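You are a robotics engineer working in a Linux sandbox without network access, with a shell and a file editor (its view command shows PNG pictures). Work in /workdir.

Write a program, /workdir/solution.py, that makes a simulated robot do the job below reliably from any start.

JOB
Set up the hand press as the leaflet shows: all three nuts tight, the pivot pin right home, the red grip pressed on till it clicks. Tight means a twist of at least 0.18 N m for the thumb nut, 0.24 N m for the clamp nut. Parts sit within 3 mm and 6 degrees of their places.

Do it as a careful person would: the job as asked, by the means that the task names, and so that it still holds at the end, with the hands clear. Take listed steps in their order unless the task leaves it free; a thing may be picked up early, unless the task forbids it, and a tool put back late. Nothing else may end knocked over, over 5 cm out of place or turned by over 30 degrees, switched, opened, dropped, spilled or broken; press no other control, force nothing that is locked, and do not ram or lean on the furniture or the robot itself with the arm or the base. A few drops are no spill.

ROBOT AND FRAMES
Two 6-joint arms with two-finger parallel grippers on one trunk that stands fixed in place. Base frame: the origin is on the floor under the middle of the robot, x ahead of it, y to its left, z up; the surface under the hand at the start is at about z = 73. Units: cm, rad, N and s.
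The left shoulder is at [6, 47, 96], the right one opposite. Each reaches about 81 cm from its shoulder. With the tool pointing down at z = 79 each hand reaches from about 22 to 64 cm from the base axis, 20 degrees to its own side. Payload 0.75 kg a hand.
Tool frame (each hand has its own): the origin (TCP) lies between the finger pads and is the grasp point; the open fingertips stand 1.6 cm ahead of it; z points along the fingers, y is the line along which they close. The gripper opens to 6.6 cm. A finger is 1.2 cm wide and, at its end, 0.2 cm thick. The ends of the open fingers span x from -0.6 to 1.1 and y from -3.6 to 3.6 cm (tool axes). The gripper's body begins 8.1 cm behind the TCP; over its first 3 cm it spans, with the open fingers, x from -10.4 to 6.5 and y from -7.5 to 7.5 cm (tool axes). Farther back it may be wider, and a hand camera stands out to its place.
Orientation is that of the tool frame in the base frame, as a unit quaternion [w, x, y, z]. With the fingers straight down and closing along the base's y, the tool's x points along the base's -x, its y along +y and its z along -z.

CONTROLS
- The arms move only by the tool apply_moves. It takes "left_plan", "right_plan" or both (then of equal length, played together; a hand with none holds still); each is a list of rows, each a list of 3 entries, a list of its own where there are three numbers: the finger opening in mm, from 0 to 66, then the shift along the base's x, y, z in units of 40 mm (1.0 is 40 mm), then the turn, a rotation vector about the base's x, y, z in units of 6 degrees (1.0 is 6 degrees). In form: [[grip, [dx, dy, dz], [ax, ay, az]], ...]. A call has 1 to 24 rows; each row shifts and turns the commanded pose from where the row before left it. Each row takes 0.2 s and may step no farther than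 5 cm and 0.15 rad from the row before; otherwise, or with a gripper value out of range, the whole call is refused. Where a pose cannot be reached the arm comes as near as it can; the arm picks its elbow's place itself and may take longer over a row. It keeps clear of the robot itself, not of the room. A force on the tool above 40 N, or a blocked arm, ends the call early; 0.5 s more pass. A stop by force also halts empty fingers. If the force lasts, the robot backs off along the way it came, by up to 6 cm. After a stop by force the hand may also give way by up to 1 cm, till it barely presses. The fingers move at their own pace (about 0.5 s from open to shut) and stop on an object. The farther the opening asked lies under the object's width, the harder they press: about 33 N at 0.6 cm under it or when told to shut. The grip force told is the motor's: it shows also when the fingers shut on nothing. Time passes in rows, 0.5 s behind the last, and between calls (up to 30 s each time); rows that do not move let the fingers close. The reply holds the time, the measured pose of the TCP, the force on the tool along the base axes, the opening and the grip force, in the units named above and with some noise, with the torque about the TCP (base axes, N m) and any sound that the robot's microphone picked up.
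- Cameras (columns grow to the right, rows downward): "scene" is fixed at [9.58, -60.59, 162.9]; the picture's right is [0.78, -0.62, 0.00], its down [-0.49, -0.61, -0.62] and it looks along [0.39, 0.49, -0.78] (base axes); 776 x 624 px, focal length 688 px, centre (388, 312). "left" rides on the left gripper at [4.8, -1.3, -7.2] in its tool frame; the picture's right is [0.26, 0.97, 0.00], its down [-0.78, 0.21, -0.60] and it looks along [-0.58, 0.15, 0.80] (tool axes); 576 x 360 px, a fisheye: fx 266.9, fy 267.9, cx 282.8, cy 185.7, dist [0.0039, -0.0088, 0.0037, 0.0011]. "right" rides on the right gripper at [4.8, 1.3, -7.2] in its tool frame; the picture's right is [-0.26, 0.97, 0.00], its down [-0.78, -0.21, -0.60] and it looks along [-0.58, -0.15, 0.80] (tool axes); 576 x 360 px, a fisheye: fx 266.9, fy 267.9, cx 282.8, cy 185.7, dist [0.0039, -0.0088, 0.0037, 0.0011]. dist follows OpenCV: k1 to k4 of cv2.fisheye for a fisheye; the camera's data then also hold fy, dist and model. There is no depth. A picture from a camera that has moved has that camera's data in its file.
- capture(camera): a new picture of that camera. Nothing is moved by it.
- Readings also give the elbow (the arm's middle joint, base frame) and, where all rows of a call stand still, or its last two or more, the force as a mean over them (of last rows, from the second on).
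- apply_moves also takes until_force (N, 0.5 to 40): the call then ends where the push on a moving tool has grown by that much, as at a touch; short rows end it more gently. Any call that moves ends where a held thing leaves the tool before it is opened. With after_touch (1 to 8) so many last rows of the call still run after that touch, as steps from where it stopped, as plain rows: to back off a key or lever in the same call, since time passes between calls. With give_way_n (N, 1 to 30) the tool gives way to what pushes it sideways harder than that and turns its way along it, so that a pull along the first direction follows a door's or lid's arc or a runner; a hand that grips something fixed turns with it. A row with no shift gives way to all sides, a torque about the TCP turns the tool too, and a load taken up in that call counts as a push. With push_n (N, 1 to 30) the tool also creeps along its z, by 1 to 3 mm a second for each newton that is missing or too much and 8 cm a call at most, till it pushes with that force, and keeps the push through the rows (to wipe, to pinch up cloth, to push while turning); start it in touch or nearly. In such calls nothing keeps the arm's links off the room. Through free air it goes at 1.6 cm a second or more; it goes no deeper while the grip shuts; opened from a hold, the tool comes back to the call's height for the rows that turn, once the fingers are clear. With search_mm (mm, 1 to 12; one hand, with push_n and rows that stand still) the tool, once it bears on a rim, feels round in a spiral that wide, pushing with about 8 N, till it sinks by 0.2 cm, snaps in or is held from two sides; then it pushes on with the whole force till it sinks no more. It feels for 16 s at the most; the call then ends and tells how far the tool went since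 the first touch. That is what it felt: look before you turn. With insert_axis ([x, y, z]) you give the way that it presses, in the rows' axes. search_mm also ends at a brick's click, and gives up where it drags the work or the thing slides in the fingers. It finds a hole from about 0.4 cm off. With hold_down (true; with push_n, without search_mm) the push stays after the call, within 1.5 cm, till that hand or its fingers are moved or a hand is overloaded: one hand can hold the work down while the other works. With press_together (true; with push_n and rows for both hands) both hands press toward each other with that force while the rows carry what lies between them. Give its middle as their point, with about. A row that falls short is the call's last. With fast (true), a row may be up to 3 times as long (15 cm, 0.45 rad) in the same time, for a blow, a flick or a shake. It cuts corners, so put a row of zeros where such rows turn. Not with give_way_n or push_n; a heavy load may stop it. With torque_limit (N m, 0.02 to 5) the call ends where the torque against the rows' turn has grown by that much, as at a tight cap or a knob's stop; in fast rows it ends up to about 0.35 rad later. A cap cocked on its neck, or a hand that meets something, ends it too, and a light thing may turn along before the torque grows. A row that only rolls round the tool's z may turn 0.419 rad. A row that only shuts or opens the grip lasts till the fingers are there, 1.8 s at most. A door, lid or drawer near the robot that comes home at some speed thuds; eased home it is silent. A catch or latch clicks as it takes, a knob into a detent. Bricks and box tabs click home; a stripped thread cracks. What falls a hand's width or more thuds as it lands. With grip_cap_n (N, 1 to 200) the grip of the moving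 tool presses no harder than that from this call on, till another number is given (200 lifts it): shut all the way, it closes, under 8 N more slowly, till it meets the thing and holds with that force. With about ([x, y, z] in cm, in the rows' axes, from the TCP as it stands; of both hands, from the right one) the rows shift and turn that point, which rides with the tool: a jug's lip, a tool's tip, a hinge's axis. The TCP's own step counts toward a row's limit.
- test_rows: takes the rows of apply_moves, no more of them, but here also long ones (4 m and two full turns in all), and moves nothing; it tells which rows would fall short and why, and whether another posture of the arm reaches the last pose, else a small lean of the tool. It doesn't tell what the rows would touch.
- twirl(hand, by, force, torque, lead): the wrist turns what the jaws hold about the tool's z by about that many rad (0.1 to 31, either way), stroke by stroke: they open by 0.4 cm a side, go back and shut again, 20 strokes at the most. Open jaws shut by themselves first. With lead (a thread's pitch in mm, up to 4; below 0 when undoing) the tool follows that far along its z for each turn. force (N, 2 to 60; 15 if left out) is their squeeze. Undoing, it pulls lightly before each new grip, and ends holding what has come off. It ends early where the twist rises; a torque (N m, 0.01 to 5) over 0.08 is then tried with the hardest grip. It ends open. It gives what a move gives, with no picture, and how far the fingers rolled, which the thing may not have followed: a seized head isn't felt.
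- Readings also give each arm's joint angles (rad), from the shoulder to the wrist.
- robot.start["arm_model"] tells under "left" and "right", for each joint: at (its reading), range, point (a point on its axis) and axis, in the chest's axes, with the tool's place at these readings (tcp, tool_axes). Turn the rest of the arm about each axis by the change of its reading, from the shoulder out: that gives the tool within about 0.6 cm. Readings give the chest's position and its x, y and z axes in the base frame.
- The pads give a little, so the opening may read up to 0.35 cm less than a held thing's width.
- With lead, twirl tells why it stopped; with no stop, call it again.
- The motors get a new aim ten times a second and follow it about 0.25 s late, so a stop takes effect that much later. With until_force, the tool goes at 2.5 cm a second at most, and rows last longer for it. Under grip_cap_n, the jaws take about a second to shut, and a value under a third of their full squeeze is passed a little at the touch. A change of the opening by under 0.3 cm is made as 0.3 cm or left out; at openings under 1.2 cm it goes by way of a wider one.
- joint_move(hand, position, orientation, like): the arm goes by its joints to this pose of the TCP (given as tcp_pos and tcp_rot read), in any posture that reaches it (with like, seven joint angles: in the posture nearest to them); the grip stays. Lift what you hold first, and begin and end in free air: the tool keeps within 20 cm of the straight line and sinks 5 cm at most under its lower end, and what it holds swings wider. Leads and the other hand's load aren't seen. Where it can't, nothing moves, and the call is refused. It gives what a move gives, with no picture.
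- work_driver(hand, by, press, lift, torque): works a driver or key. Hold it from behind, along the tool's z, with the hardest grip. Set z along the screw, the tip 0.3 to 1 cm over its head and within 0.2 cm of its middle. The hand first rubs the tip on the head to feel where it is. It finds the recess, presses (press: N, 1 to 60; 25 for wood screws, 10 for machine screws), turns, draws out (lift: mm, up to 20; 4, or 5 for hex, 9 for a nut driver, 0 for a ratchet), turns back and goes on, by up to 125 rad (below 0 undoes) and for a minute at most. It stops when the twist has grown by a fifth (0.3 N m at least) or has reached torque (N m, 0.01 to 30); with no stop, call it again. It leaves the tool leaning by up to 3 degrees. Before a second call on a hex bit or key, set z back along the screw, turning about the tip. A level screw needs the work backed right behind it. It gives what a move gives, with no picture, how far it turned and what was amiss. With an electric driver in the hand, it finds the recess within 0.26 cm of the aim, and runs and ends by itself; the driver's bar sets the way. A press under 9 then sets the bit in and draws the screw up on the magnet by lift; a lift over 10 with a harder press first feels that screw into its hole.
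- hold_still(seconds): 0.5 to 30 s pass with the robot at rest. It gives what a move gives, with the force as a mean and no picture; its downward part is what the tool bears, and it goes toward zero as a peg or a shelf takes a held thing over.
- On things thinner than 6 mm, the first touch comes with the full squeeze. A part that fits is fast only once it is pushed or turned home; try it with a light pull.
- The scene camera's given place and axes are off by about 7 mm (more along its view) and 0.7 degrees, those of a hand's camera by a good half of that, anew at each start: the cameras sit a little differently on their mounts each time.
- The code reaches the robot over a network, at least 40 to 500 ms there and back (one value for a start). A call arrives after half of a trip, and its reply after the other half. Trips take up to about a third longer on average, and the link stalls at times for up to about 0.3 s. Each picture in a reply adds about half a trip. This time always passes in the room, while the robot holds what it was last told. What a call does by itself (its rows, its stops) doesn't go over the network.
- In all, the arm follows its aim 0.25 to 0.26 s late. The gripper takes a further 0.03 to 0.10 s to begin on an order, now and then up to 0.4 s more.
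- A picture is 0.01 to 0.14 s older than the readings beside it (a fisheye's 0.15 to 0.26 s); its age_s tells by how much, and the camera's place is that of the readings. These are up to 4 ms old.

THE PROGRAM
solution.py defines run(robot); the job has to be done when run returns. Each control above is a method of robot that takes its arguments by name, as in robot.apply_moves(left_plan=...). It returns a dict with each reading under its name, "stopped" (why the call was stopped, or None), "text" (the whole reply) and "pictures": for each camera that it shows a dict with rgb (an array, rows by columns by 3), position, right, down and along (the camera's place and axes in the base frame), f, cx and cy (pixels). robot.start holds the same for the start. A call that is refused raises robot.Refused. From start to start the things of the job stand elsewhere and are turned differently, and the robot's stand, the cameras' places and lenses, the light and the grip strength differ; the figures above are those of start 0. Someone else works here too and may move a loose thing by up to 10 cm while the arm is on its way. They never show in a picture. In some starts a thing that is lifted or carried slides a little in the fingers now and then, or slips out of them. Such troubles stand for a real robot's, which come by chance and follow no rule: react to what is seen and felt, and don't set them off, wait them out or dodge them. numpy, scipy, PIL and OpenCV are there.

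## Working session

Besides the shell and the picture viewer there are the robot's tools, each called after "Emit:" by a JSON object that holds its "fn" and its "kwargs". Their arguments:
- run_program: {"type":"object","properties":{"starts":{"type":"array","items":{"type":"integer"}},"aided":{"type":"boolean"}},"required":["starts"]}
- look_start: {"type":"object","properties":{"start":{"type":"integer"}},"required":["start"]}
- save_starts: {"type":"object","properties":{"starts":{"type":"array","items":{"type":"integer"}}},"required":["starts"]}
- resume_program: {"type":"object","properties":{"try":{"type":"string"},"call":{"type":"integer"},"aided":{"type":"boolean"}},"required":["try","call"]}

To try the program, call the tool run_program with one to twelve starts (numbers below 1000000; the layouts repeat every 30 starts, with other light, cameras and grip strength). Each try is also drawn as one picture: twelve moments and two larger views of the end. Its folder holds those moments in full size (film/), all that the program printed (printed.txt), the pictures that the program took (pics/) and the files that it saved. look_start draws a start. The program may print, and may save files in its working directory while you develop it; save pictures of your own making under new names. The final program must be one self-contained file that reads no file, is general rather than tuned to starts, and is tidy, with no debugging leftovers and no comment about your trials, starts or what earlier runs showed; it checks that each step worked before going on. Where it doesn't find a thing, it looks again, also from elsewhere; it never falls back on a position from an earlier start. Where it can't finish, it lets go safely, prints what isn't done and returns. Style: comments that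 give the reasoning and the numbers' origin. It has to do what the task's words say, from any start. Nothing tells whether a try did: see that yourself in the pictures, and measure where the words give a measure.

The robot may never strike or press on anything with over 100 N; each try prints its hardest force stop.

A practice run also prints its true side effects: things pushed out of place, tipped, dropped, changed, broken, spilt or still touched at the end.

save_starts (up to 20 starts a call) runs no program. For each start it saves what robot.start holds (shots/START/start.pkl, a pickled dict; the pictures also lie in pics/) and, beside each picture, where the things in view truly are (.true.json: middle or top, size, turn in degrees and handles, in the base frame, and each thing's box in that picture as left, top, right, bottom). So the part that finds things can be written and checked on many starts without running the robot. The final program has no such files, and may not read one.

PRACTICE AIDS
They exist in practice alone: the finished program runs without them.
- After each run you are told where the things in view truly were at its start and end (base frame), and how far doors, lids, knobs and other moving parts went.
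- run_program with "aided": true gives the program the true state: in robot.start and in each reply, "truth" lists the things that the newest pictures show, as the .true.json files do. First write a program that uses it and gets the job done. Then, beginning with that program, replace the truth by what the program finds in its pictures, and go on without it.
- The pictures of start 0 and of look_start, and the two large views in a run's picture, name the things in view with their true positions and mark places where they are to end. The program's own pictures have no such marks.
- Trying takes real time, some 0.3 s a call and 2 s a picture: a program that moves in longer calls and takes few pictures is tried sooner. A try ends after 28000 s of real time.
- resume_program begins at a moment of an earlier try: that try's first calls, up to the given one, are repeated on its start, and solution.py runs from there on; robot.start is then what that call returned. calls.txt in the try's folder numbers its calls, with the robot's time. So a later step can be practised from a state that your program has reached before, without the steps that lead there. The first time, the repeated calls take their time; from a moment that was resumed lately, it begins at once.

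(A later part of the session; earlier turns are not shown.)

```bash
cd /workdir; ls; wc -l src/*
```

```text
bak
build.sh
dbg
dev
lg
log.txt
pics
py
runs
sheet
shots
solution.py
src
start0
tmp
    96 src/a_math.py
    38 src/b_kin.py
   115 src/c_solid.py
    48 src/d_parts.py
   220 src/e_vision.py
   299 src/f_arm.py
   187 src/g_world.py
   125 src/h_eyes.py
   124 src/i_part.py
   218 src/i_seek.py
   207 src/j_hands.py
    94 src/k_fit.py
   109 src/l_nuts.py
    86 src/m_job.py
  1966 total
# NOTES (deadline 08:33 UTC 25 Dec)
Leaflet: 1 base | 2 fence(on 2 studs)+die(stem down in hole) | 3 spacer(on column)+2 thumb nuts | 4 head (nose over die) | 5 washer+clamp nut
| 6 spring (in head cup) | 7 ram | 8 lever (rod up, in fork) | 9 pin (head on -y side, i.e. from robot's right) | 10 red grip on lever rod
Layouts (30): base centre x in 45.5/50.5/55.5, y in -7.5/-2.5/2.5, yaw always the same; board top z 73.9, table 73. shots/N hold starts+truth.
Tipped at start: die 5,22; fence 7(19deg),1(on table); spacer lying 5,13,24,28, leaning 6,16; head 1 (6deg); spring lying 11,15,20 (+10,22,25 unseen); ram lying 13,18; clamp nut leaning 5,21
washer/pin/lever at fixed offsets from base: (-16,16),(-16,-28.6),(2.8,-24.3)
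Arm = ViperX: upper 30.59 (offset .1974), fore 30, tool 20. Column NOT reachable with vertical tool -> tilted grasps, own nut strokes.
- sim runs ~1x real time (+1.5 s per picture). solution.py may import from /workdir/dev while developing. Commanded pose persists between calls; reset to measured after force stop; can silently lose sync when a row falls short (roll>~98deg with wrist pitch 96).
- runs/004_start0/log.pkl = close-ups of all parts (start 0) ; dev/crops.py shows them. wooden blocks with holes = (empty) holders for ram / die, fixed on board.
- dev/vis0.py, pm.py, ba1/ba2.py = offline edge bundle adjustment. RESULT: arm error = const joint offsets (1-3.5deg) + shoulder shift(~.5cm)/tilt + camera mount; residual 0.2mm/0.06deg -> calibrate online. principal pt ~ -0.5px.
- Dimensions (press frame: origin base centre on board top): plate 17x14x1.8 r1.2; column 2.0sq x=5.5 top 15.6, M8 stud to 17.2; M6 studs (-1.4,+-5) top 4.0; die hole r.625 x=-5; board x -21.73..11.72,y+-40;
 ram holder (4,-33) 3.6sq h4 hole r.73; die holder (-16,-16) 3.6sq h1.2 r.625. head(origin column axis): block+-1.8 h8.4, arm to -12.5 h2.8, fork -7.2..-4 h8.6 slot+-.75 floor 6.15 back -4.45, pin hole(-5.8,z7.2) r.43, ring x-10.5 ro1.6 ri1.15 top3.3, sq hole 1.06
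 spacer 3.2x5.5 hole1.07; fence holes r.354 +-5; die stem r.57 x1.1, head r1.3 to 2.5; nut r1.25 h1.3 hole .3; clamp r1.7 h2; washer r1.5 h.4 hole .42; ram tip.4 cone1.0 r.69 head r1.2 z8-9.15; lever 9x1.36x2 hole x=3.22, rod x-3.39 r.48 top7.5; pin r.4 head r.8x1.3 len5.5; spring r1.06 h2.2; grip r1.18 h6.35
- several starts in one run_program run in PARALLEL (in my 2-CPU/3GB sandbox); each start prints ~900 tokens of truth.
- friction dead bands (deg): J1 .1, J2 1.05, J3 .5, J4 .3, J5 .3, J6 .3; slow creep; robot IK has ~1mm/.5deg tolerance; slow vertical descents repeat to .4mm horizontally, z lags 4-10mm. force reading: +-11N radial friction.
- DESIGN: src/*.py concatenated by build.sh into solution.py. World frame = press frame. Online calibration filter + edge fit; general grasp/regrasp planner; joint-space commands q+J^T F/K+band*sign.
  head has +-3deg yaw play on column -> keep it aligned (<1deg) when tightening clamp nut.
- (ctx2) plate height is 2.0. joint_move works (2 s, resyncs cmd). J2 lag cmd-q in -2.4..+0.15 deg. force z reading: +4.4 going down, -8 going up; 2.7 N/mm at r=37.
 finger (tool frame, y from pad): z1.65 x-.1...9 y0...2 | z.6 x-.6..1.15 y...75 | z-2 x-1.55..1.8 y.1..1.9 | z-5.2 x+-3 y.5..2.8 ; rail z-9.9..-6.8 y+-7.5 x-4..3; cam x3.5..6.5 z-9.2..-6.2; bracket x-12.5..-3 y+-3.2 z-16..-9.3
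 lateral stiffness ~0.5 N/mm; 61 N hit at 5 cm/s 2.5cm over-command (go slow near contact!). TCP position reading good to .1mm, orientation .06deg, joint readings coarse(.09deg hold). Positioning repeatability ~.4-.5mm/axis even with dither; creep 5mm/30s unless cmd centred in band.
 camera reading = TCP reading*MOUNT + constant base-frame offset (~1mm, per arm/start) -> running median. build.sh: src/*.py -> dev/core.py ; ./build.sh dev/x.py -> solution.py with x appended; ./build.sh final
```

```bash
cd /workdir; cat src/a_math.py src/b_kin.py src/c_solid.py
```

```text
import contextlib
import dataclasses
import functools
import itertools
import types

import cv2
import numpy as np
from scipy.linalg import block_diag
from scipy.spatial import ConvexHull, cKDTree
from scipy.spatial.transform import Rotation

# Lengths are in cm, angles in rad, forces in N. A pose is a 4 x 4 matrix.
# The helpers take single values or stacks of them.

DEG = np.pi / 180
X, Y, Z = np.eye(3)
norm = np.linalg.norm
inv = np.linalg.inv
random = np.random.default_rng(0)


def unit(v):
    return v / np.maximum(norm(v, axis=-1, keepdims=True), 1e-12)


def dot(a, b):
    return (a * b).sum(-1)


def angle(a, b):
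    return np.arccos(np.clip(dot(unit(a), unit(b)), -1, 1))


def rot(v):
    return Rotation.from_rotvec(v).as_matrix()


def rotvec(R):
    return Rotation.from_matrix(R).as_rotvec()


def about(axis, angles):
    cross = np.cross(np.eye(3), axis)
    return np.eye(3) + np.multiply.outer(np.sin(angles), cross) + np.multiply.outer(1 - np.cos(angles), cross @ cross)


def turn_onto(a, b):
    """The smallest rotation that takes direction a to direction b."""
    return rot(unit(np.cross(a, b)) * angle(a, b)[..., None])


def pose(p=(0, 0, 0), R=np.eye(3)):
    M = np.zeros(np.broadcast_shapes(np.shape(p)[:-1], R.shape[:-2]) + (4, 4))
    M[..., :3, :3], M[..., :3, 3], M[..., 3, 3] = R, p, 1
    return M


def place(M, points):
    """Points of M's frame in the outer frame; for several poses, one set of points each."""
    points = np.asarray(points, float)
    origin = M[..., :3, 3] if points.ndim == 1 else M[..., None, :3, 3]
    return points @ M[..., :3, :3].swapaxes(-1, -2) + origin


def shifted(M, d):
    return pose(d) @ M


def turned(M, R, pivot):
    return pose(pivot - R @ pivot, R) @ M


def nudged(M, step):
    """M turned about its own origin by step[:3] and shifted by step[3:]."""
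    return pose(M[..., :3, 3] + step[..., 3:], rot(step[..., :3]) @ M[..., :3, :3])


def step_to(A, B):
    """The step with nudged(A, step) == B."""
    turn = rotvec(B[..., :3, :3] @ A[..., :3, :3].swapaxes(-1, -2))
    return np.concatenate([turn, B[..., :3, 3] - A[..., :3, 3]], axis=-1)


def carried_over(offset):
    """The matrix that restates a step about a point as one about the point `offset` from it."""
    return np.block([[np.eye(3), np.zeros((3, 3))], [np.cross(offset, np.eye(3)), np.eye(3)]])


def planar_doubt(degrees, shift):
    """The covariance of a step for a thing that keeps lying flat."""
    return np.diag([2e-4, 2e-4, degrees * DEG, shift, shift, 2e-3]) ** 2


def grid(*axes):
    return np.stack(np.meshgrid(*axes, indexing="ij"), -1).reshape(-1, len(axes))
# ---------------------------------------------------------------- kinematics

# Link lengths as robot.start["arm_model"] gives them. Poses here are relative to the shoulder.
UPPER_ARM, FOREARM, WRIST_TO_TCP = 30.585, 30.0, 19.97
CRANK = 0.196           # the elbow stands this far ahead of the shoulder's zero
TOOL_AXES = np.array([[0, 0, 1], [0, 1, 0], [-1, 0, 0]])


def links(q):
    """Elbow, wrist and tool pose at the joint angles q."""
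    q = np.asarray(q).T
    waist = about(Z, q[0])
    elbow = (waist @ about(Y, q[1] + CRANK))[..., 2] * UPPER_ARM
    forearm = waist @ about(Y, q[1] + q[2] - np.pi / 2)
    wrist = elbow + forearm[..., 0] * FOREARM
    hand = forearm @ about(X, q[3]) @ about(Y, q[4]) @ about(X, q[5])
    return elbow, wrist, pose(wrist + hand[..., 0] * WRIST_TO_TCP, hand @ TOOL_AXES)


def forward(q):
    return links(q)[2]


def inverse(M):
    """Joint angles for a tool pose, with the elbow up; out of reach the elbow is straight."""
    x, y, z = (M[..., :3, 3] - M[..., :3, 2] * WRIST_TO_TCP).T
    span = x * x + y * y + z * z - UPPER_ARM ** 2 - FOREARM ** 2
    bend = np.arccos(np.clip(span / (2 * UPPER_ARM * FOREARM), -1, 1))
    rise = np.arctan2(FOREARM * np.sin(bend), UPPER_ARM + FOREARM * np.cos(bend))
    waist, lean = np.arctan2(y, x), np.arctan2(np.hypot(x, y), z) - rise
    W = about(Y, np.pi / 2 - lean - bend) @ about(Z, -waist) @ M[..., :3, :3] @ TOOL_AXES.T
    return np.stack([waist, lean - CRANK, bend + CRANK, np.arctan2(W[..., 1, 0], -W[..., 2, 0]),
                     np.arccos(np.clip(W[..., 0, 0], -1, 1)), np.arctan2(W[..., 0, 1], W[..., 0, 2])], -1)


def jacobian(poses_of, x):
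    """The steps of a pose for unit changes of the numbers x, as columns."""
    return step_to(poses_of(x), poses_of(x + 1e-5 * np.eye(len(x)))).T / 1e-5
# ---------------------------------------------------------------- shapes

class Solid:
    """A rectangle of half sizes (a, b), grown by the radii of a profile [(radius, z), ...].

    That covers boxes, rounded boxes and turned parts; a profile of one point is the rim of a hole.
    `pieces` are the short bits of edge that can show in a picture: middle, direction and the
    normals of the two faces. `creases` tells which of them show even where they are no outline.
    """

    def __init__(self, profile, frame=np.eye(4), a=0.0, b=0.0, creases=None, sharpness=1.0):
        profile = np.array(profile, float)
        self.flat = len(profile) == 1
        steps = 9 if profile[:, 0].max() > 0.5 else 6 if a == 0 else 2
        turns = np.concatenate([np.linspace(k, k + 1, steps + 1) for k in range(4)]) * np.pi / 2
        outward = about(Z, turns) @ X
        corners = np.repeat([[a, b, 0], [-a, b, 0], [-a, -b, 0], [a, -b, 0]], steps + 1, axis=0)
        rings = [corners + r * outward + z * Z for r, z in profile]
        slopes = unit(np.diff(profile, axis=0)[:, ::-1] * [1, -1])
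        faces = [unit(outward + np.roll(outward, -1, 0)) * s + Z * c
                 for s, c in [(0, 1 if self.flat else -1), *slopes, (0, 1)]]
        edges = []
        for i, ring in enumerate(rings):
            shows = itertools.repeat(creases is None or i in creases)
            edges += zip(ring, np.roll(ring, -1, 0), faces[i], faces[i + 1], shows)
            if i:
                shows = (steps == 2) & (np.arange(len(ring)) % 3 == 1)
                edges += zip(rings[i - 1], ring, faces[i], np.roll(faces[i], 1, 0), shows)
        pieces, shown = [], []
        for p, q, n1, n2, shows in edges:
            count = int(np.ceil(norm(q - p) / (0.35 + 0.03 * max(a, b)) - 1e-6))
            # With this sense, the face that is seen tells on which side of an outline the part lies.
            along = (q - p) * np.copysign(1, (q - p) @ np.cross(n1, n2))
            pieces += [[p + (q - p) * (k + 0.5) / count, along / count, n1, n2] for k in range(count)]
            shown += [shows * sharpness] * count
        self.pieces, self.creases = np.array(pieces) @ frame[:3, :3].T, np.array(shown)
        self.pieces[:, 0] += frame[:3, 3]
        self.vertices = place(frame, np.vstack(rings))
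        normals = np.vstack([about(Z, np.linspace(0, 2 * np.pi, 8 if a else 12, False)) @ X, Z, -Z]) @ frame[:3, :3].T
        self.hull = np.c_[normals, -(self.vertices @ normals.T).max(0)]

    def moved(self, M):
        return types.SimpleNamespace(vertices=place(M, self.vertices), hull=self.hull @ inv(M))


def box(xs, ys, zs, corner=0.0, soft=0.0):
    """A box whose upright edges have the radius `corner` and whose others have the radius `soft`."""
    corner = max(corner, soft)
    sizes = pose([np.mean(xs), np.mean(ys), 0]), np.ptp(xs) / 2 - corner, np.ptp(ys) / 2 - corner
    if not soft:
        return Solid([(corner, z) for z in zs], *sizes)
    arc = soft * np.array([(1, 0), (0.293, 0.293), (0, 1)])
    profile = [(corner - r, zs[0] + z) for r, z in arc] + [(corner - r, zs[1] - z) for r, z in arc[::-1]]
    return Solid(profile, *sizes, creases=(1, 4), sharpness=0.3)    # only a broad change of shade


def rod(radius, zs, x=0.0, y=0.0):
    return Solid([(radius, z) for z in zs], pose([x, y, 0]))


def rim(centre, radius=0.0, square=0.0, facing=0):
    """The mouth of a round or square hole, facing up or turned by `facing` degrees about x."""
    return Solid([(radius, 0)], pose(centre, about(X, facing * DEG)), square, square)


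def outside(hull, points):
    """About how far points lie outside a hull of planes; below zero inside it."""
    return (points @ hull[:, :3].T + hull[:, 3]).max(-1)


def passage(hull, starts, steps):
    """The multiples of `steps` at which lines enter and leave a hull."""
    rate = steps @ hull[:, :3].T + 1e-12
    at = -(starts @ hull[:, :3].T + hull[:, 3]) / rate
    return np.where(rate < 0, at, -np.inf).max(-1), np.where(rate > 0, at, np.inf).min(-1)


def hidden(eyes, points, hulls):
    blocked = np.zeros((points - eyes).shape[:-1], bool)
    for hull in hulls:
        enter, leave = passage(hull, eyes, points - eyes)
        blocked |= np.maximum(enter, 0) < np.minimum(leave, 1)
    return blocked


def grown(hulls, margin):
    return [hull - [0, 0, 0, margin] for hull in hulls]


class Shape:
    """Solids joined into one thing of one colour."""

    def __init__(self, colour, *solids):
        self.colour = colour
        self.solids = [s for s in solids if not s.flat]
        pieces, creases, owners = [], [], []
        for s in solids:
            bare = np.ones(len(s.pieces), bool)
            for other in self.solids:
                bare &= s.flat or other is s or outside(other.hull, s.pieces[:, 0]) > 0.05
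            pieces += list(s.pieces[bare])
            creases += list(s.creases[bare])
            owners += [-1 if s.flat else self.solids.index(s)] * bare.sum()
        self.pieces, self.creases, self.owners = np.array(pieces), np.array(creases), np.array(owners)
        self.vertices = np.vstack([s.vertices for s in self.solids])
        self.centre = (self.vertices.min(0) + self.vertices.max(0)) / 2
        self.radius = norm(self.vertices - self.centre, axis=1).max()
        self.points = thinned(self.pieces[:, 0], 0.5 + 0.15 * self.radius)

    def distance(self, points):
        return np.min([outside(s.hull, points) for s in self.solids], axis=0)


def thinned(points, cell):
    return points[np.unique(np.floor(points / cell), axis=0, return_index=True)[1]]
```

```bash
cd /workdir; cat src/d_parts.py src/e_vision.py
```

```text
# ---------------------------------------------------------------- the press and its parts

# All work is done in the press's frame: its origin lies under the middle of the base, on the work
# board, with the column toward +x. The sizes were measured in close pictures by the hand cameras.
TABLE, BOARD_X, BOARD_Y = -0.9, (-21.73, 11.72), (-40, 40)
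PLATE_TOP, COLUMN_X, COLUMN_TOP, SPINDLE_TOP = 2.0, 5.5, 15.6, 17.2
STUD_X, STUD_Y, STUD_TOP, DIE_X = -1.4, 5.0, 4.0, -5.0
RAM_HOLDER = np.array([4, -33, 4])

BOARD = Shape("wood", box(BOARD_X, BOARD_Y, (TABLE, 0)))
HOLDERS = Shape("wood", box((2.2, 5.8), (-34.8, -31.2), (0, 4)), rim(RAM_HOLDER, 0.73),
                box((-17.8, -14.2), (-17.8, -14.2), (0, 1.2)), rim((-16, -16, 1.2), 0.625),
                box((-18.4, -13.6), (15.62, 16.38), (0, 0.8)),
                box((-16.8, -15.2), (-29.2, -26.8), (0, 1.55)))
BASE = Shape("green", Solid([(1.25, 0), (1.25, 1.8), (1.05, PLATE_TOP)], a=7.25, b=5.75, sharpness=0.3),
             rim((DIE_X, 0, PLATE_TOP), 0.61))
POSTS = Shape("steel", box((4.5, 6.5), (-1, 1), (PLATE_TOP, COLUMN_TOP), 0.05),
              rod(0.39, (COLUMN_TOP, SPINDLE_TOP), COLUMN_X),
              *[rod(0.29, (PLATE_TOP, STUD_TOP), STUD_X, y) for y in (-STUD_Y, STUD_Y)])

FENCE = Shape("steel", box((-6.6, 6.6), (-1.1, 1.1), (0, 1.2)),
              *[rim((x, 0, z), 0.354, facing=f) for x in (-5, 5) for z, f in ((1.2, 0), (0, 180))])
DIE = Shape("dark", Solid([(0.47, 0), (0.57, 0.1), (0.57, 1.1)]),
            Solid([(1.29, 1.1), (1.29, 2.33), (1.12, 2.5)], creases=(0, 2)))
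SPACER = Shape("dark", box((-1.6, 1.6), (-1.6, 1.6), (0, 5.5), 0.3),
               rim((0, 0, 5.5), square=1.07), rim((0, 0, 0), square=1.07, facing=180))
THUMB_NUT = Shape("brass", Solid([(1.17, 0), (1.25, 0.08), (1.25, 1.2), (1.17, 1.28)], creases=(1, 2)),
                  rim((0, 0, 1.28), 0.305), rim((0, 0, 0), 0.305, facing=180))
HEAD = Shape("green", box((-1.8, 1.8), (-1.8, 1.8), (0, 8.4), soft=0.2), rim((0, 0, 8.4), square=1.06),
             box((-12.5, 0), (-1.8, 1.8), (0, 2.8), soft=0.2),
             box((-7.2, -4), (-1.8, 1.8), (0.5, 6.17), soft=0.2),
             box((-7.2, -4), (0.755, 1.8), (1, 8.6), soft=0.2),
             box((-7.2, -4), (-1.8, -0.755), (1, 8.6), soft=0.2),
             box((-4.45, -4), (-1.8, 1.8), (1, 8.6), soft=0.2),
             rim((-5.8, 1.8, 7.2), 0.43, facing=-90), rim((-5.8, -1.8, 7.2), 0.43, facing=90),
             rod(1.6, (2.8, 3.3), -10.5), rim((-10.5, 0, 3.3), 1.155))
WASHER = Shape("steel", rod(1.5, (0, 0.4)), rim((0, 0, 0.4), 0.42), rim((0, 0, 0), 0.42, facing=180))
CLAMP_NUT = Shape("dark", Solid([(1.6, 0), (1.7, 0.1), (1.7, 1.9), (1.6, 2)], creases=(1, 2)))
SPRING = Shape("steel", rod(1.06, (0, 2.2)), rim((0, 0, 2.2), 0.85), rim((0, 0, 0), 0.85, facing=180))
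RAM = Shape("steel", Solid([(0.39, 0), (0.69, 1), (0.69, 8)], creases=(0,)), rod(1.19, (8, 9.15)))
LEVER = Shape("dark", box((-4.48, 4.52), (-0.68, 0.68), (0, 1.98)),
              Solid([(0.48, 1.98), (0.48, 7.4), (0.38, 7.5)], pose([-3.39, 0, 0])),
              rim((3.22, 0.68, 1), 0.43, facing=-90), rim((3.22, -0.68, 1), 0.43, facing=90))
PIN = Shape("brass", Solid([(0.18, 0), (0.4, 0.6), (0.4, 4.2)], creases=(0,)), rod(0.79, (4.2, 5.5)))
GRIP = Shape("red", Solid([(1.185, 0), (1.1, 0.4), (1.03, 1), (1.155, 2.2), (1.18, 5), (1.13, 5.9), (0.9, 6.35)],
                          creases=(0, 6)))
# The leaflet leans back by 30 degrees on its stand; its frame lies at the middle of its lower edge.
LEAFLET = Shape("steel", Solid([(0, 0), (0, 30)], pose(R=about(Y, 30 * DEG)), a=0.15, b=21))
# ---------------------------------------------------------------- pictures

class Lens:
    """A hand camera's fisheye, after OpenCV's model."""

    def __init__(self, picture):
        self.size = np.array(picture["rgb"].shape[1::-1])
        self.focal = np.array([picture["f"], picture["fy"]])
        self.centre = np.array([picture["cx"], picture["cy"]]) - 0.5    # counted from a pixel's middle
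        self.terms = np.r_[picture["dist"][::-1], 1]
        self.lit = self.open_area([])
        # The ray through every third pixel; the distortion is under a pixel and left out here.
        v, u = ((grid(*[np.arange(1, n, 3) for n in self.size[::-1]]) - self.centre[::-1]) / self.focal[::-1]).T
        self.rays = (rot(np.c_[-v, u, 0 * u]) @ Z).reshape(self.size[1] // 3, -1, 3)

    def project(self, points):
        across = np.hypot(points[..., :1], points[..., 1:2]) + 1e-9
        off_axis = np.arctan2(across, points[..., 2:])
        bent = off_axis * np.polyval(self.terms, np.minimum(off_axis ** 2, 2.2))
        return points[..., :2] * (bent / across) * self.focal + self.centre

    def open_area(self, bodies):
        """The pixels inside the lens's dark rim that none of these convex bodies covers."""
        area = np.zeros(self.size[::-1], np.uint8)
        cv2.circle(area, self.centre.astype(int).tolist(), int(1.08 * self.focal[0]), 1, -1)
        cv2.rectangle(area, (0, 0), (self.size - 1).tolist(), 0, 7)
        for points in bodies:
            ahead = points[angle(points, Z) < 80 * DEG]
            if len(ahead) > 2:
                cv2.fillConvexPoly(area, cv2.convexHull(self.project(ahead).astype(np.int32)), 0)
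        return cv2.erode(area, np.ones((7, 7))) > 0


def lookup(image, pixels):
    at = (pixels + 0.5).astype(int)
    return image[at[..., 1].clip(0, image.shape[0] - 1), at[..., 0].clip(0, image.shape[1] - 1)]


def blurred(image, sigma):
    return cv2.GaussianBlur(image.astype(np.float32), (0, 0), sigma)


def above(values, limit, width):
    """A soft comparison, from 0 to 1."""
    return 0.5 + 0.5 * np.tanh((values - limit) / width)


class View:
    """One picture, with the pose of its camera and the parts of the robot that were in its way."""
    FAINT = 0.035       # a step of this share of the brightness per pixel is just above grain

    def __init__(self, rgb, lens, camera, bodies):
        self.rgb, self.lens, self.pose = rgb, lens, camera
        self.open = lens.open_area(bodies)
        self.robot = grown([hull_of(points) for points in bodies], 0.15)
        self.wood = np.array([205, 175, 125])
        self.maps = {}

    def pixels(self, points):
        return self.lens.project((points - self.pose[:3, 3]) @ self.pose[:3, :3])

    def shows(self, points, hulls):
        return lookup(self.open, self.pixels(points)) & ~hidden(self.pose[:3, 3], points, hulls)

    def balance(self, hulls):
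        """Take the bare board as the measure for brightness and colour cast."""
        points = grid(np.arange(*BOARD_X), np.arange(*BOARD_Y), [0.05])
        points = points[self.shows(points, hulls)]
        if len(points) > 50:
            self.wood = np.percentile(lookup(self.rgb, self.pixels(points)), 60, axis=0)
        self.maps.clear()

    def channels(self):
        """Brightness and two colour differences, and the brightness of the surroundings."""
        mix = np.array([[0.33, 0.33, 0.33], [0.8, -0.8, 0], [0.35, 0.35, -0.7]]) / 255
        image = blurred(self.rgb @ mix.T, 0.6)
        return image, blurred(image[..., 0], 3) + 0.15

    def likeness(self, colour):
        red, green, blue = np.log((blurred(self.rgb, 0.8) + 8) / np.float32(self.wood + 8)).transpose(2, 0, 1)
        light, warm, cold = (red + green + blue) / 3, red - green, blue - green
        if colour == "wood":
            return above(warm, -0.14, 0.04) * above(cold, -0.3, 0.1) * above(-cold, -0.24, 0.05)
        if colour == "green":
            return (above(-warm, 0.4, 0.1) + above(-warm - cold, 0.58, 0.08)) / 2    # the table is a duller green
        if colour == "brass":
            return above(-cold, 0.25, 0.1) * above(-warm, -0.4, 0.1)
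        if colour == "red":
            return above(warm, 0.45, 0.15)
        neutral = above(warm, -0.3, 0.04) * above(warm + cold, -0.14, 0.06)
        grey = neutral * above(cold - warm, 0.16, 0.07)
        if colour == "dark":    # from above it mirrors the ceiling
            return np.maximum(grey * above(-light, 0.1, 0.2), neutral * above(-light, 1, 0.15) * above(-warm, -0.2, 0.1))
        return grey * above(light, -0.5, 0.2)

    def coarse_maps(self, colour, blur):
        """Where the colour lies, and the edges with their doubled direction, so that clutter cancels."""
        if (colour, blur) not in self.maps:
            tint = blurred(self.likeness(colour) * self.open, blur) / (blurred(self.open, blur) + 1e-3)
            self.maps[colour, blur] = tint.astype(np.float16)
        if blur not in self.maps:
            image, level = self.channels
            gx, gy = cv2.Sobel(image, -1, 1, 0) / 8, cv2.Sobel(image, -1, 0, 1) / 8
            xx, xy, yy = dot(gx, gx), dot(gx, gy), dot(gy, gy)
            edges = np.dstack([xx - yy, 2 * xy]) / (xx + yy + (self.FAINT * level) ** 2)[..., None]
            self.maps[blur] = (blurred(edges * self.open[..., None], blur / 2) * (1 + blur / 6)).astype(np.float16)
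        return self.maps[colour, blur], self.maps[blur]

    def trace(self, middles, directions):
        """Pixel, outward normal and length of edge pieces given in the camera's frame."""
        a, b = self.lens.project(middles - directions / 2), self.lens.project(middles + directions / 2)
        return (a + b) / 2, unit(b - a)[:, ::-1] * [-1, 1], norm(b - a, axis=1)

    def rate(self, shape, poses, blur):
        """For each pose: the length of outline that the picture bears out, and the length in view."""
        stride = slice(None, None, 1 + 2 * (len(shape.pieces) // (1400 if blur < 3 else 500)))
        middles, directions, first, second = shape.pieces[stride].swapaxes(0, 1)
        seen_from = inv(self.pose) @ poses
        eyes = inv(seen_from)[:, :3, 3]
        facing = eyes @ first.T > dot(middles, first), eyes @ second.T > dot(middles, second)
        which, piece = np.nonzero(facing[0] != facing[1])
        R, side = seen_from[which, :3, :3], np.where(facing[0][which, piece], 1, -1)[:, None]
        pixel, outward, length = self.trace(np.einsum("nij,nj->ni", R, middles[piece]) + seen_from[which, :3, 3],
                                            np.einsum("nij,nj->ni", R, directions[piece] * side))
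        tint, edges = self.coarse_maps(shape.colour, blur)
        nx, ny = outward.T
        edge = dot(lookup(edges, pixel), np.c_[nx * nx - ny * ny, 2 * nx * ny])
        inner, outer = [lookup(tint, pixel + k * blur * outward).astype(float) for k in (-1, 1)]
        length *= lookup(self.open, pixel)
        found = edge * (0.25 + 0.25 * inner) + 0.5 * (inner - outer)
        return np.array([np.bincount(which, length * share, len(poses)) for share in (found, 1)])

    def edges(self, shape, M, hulls):
        """The edge pieces that should show: points, pixels, normals, lengths and weights."""
        eye = place(inv(M), self.pose[:3, 3])
        first, second = dot((eye - shape.pieces[:, :1]), shape.pieces[:, 2:]).T > 0
        weight = np.where(first != second, 1, shape.creases * first)
        keep = np.flatnonzero(weight)
        for i, solid in enumerate(shape.solids):
            behind = hidden(eye, shape.pieces[keep, 0], grown([solid.hull], -0.07))
            keep = keep[~behind | (shape.owners[keep] == i)]
        seen_from = inv(self.pose) @ M
        points, near = place(M, shape.pieces[keep, 0]), place(seen_from, shape.pieces[keep, 0])
        pixel, normal, length = self.trace(near, shape.pieces[keep, 1] @ seen_from[:3, :3].T)
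        free = lookup(self.lens.lit, pixel)
        free[free] = ~(hidden(np.zeros(3), near[free], self.robot)
                       | hidden(self.pose[:3, 3], points[free], grown(hulls, -0.04)))
        length = np.minimum(length, 8)
        return points[free], pixel[free], normal[free], length[free], (weight[keep] * length / 4)[free]

    def probe(self, pixel, normal, length, reach):
        """How far along each normal the picture has an edge, and how distinct that is (0 to 1)."""
        image, level = self.channels
        steps = np.arange(-reach - 1, reach + 1.01, 0.5)
        line = pixel[:, None] + steps[:, None] * normal[:, None]
        aside = (normal[:, ::-1] * [1, -1] * length[:, None] / 3)[:, None]
        profile = sum(cv2.remap(image, np.float32(line + k * aside), None, cv2.INTER_CUBIC,
                                borderMode=cv2.BORDER_REPLICATE) for k in (-1, 0, 1)) / 3
        slope = norm(profile[:, 2:] - profile[:, :-2], axis=2) / lookup(level, pixel)[:, None]
        a, b, c, steps = slope[:, :-2], slope[:, 1:-1], slope[:, 2:], steps[2:-2]
        distinct = b * b / (b * b + self.FAINT ** 2) * ((b >= a) & (b > c))
        best = np.arange(len(b)), (distinct * np.sqrt(b) * np.exp(-1.5 * (steps / reach) ** 2)).argmax(1)
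        between = (0.25 * (c - a) / np.maximum(2 * b - a - c, 1e-6)).clip(-0.25, 0.25)
        return steps[best[1]] + between[best], distinct[best]

    def evidence(self, shape, M, hulls, reach, pivot):
        """What the edges say about a step of the shape about the pivot."""
        points, pixel, normal, length, weight = self.edges(shape, M, hulls)
        if not len(points):
            return Evidence()
        offset, distinct = self.probe(pixel, normal, length, reach)
        gain = np.stack([dot(self.pixels(points + 1e-3 * a) - self.pixels(points), normal) * 1e3
                         for a in (X, Y, Z)], 1)
        J = np.c_[np.cross(points - pivot, gain), gain]
        # An edge is found to 0.25 px, but neighbours err alike, so each counts as good to 0.6 px.
        trust = weight * distinct / (1 + (2.5 * offset / reach) ** 2) ** 2 / 0.6 ** 2
        return Evidence(J.T @ (J * trust[:, None]), J.T @ (trust * offset),
                        weight @ (distinct * np.exp(-(offset / 1.2) ** 4)), weight.sum())


@dataclasses.dataclass
class Evidence:
    """Normal equations for a step, and how much of the expected edge length was found."""
    information: np.ndarray = dataclasses.field(default_factory=lambda: np.zeros((6, 6)))
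    pull: np.ndarray = dataclasses.field(default_factory=lambda: np.zeros(6))
    found: float = 0.0
    expected: float = 0.0

    def __add__(self, other):
        return Evidence(self.information + other.information, self.pull + other.pull,
                        self.found + other.found, self.expected + other.expected)

    def through(self, slopes):
        return Evidence(slopes.T @ self.information @ slopes, slopes.T @ self.pull, self.found, self.expected)

    @property
    def merit(self):
        return self.found - 0.3 * self.expected

    @property
    def support(self):
        return self.found / (self.expected + 2)


def best_of(fits):
    return max(fits, key=lambda fit: fit[1].merit)


def evolve(rate, doubt, count, blurs):
    """The best rated step within the doubt: keep the best few and scatter new ones round them, ever closer."""
    steps = random.multivariate_normal(np.zeros(6), doubt, count)
    for stage, blur in enumerate(blurs):
        best = steps[np.argsort(0.002 * dot(steps @ inv(doubt), steps) - rate(steps, blur))[:12]]
        parents = np.repeat(best, min(count // 20, 25), axis=0)
        # Differences between good steps point along the valley in which the best one lies.
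        along = random.permutation(parents) - random.permutation(parents)
        scatter = random.multivariate_normal(np.zeros(6), doubt, len(parents)) * 0.3 * 0.55 ** stage
        steps = np.vstack([best, parents + 0.4 * along + scatter])
    return best[0]
```

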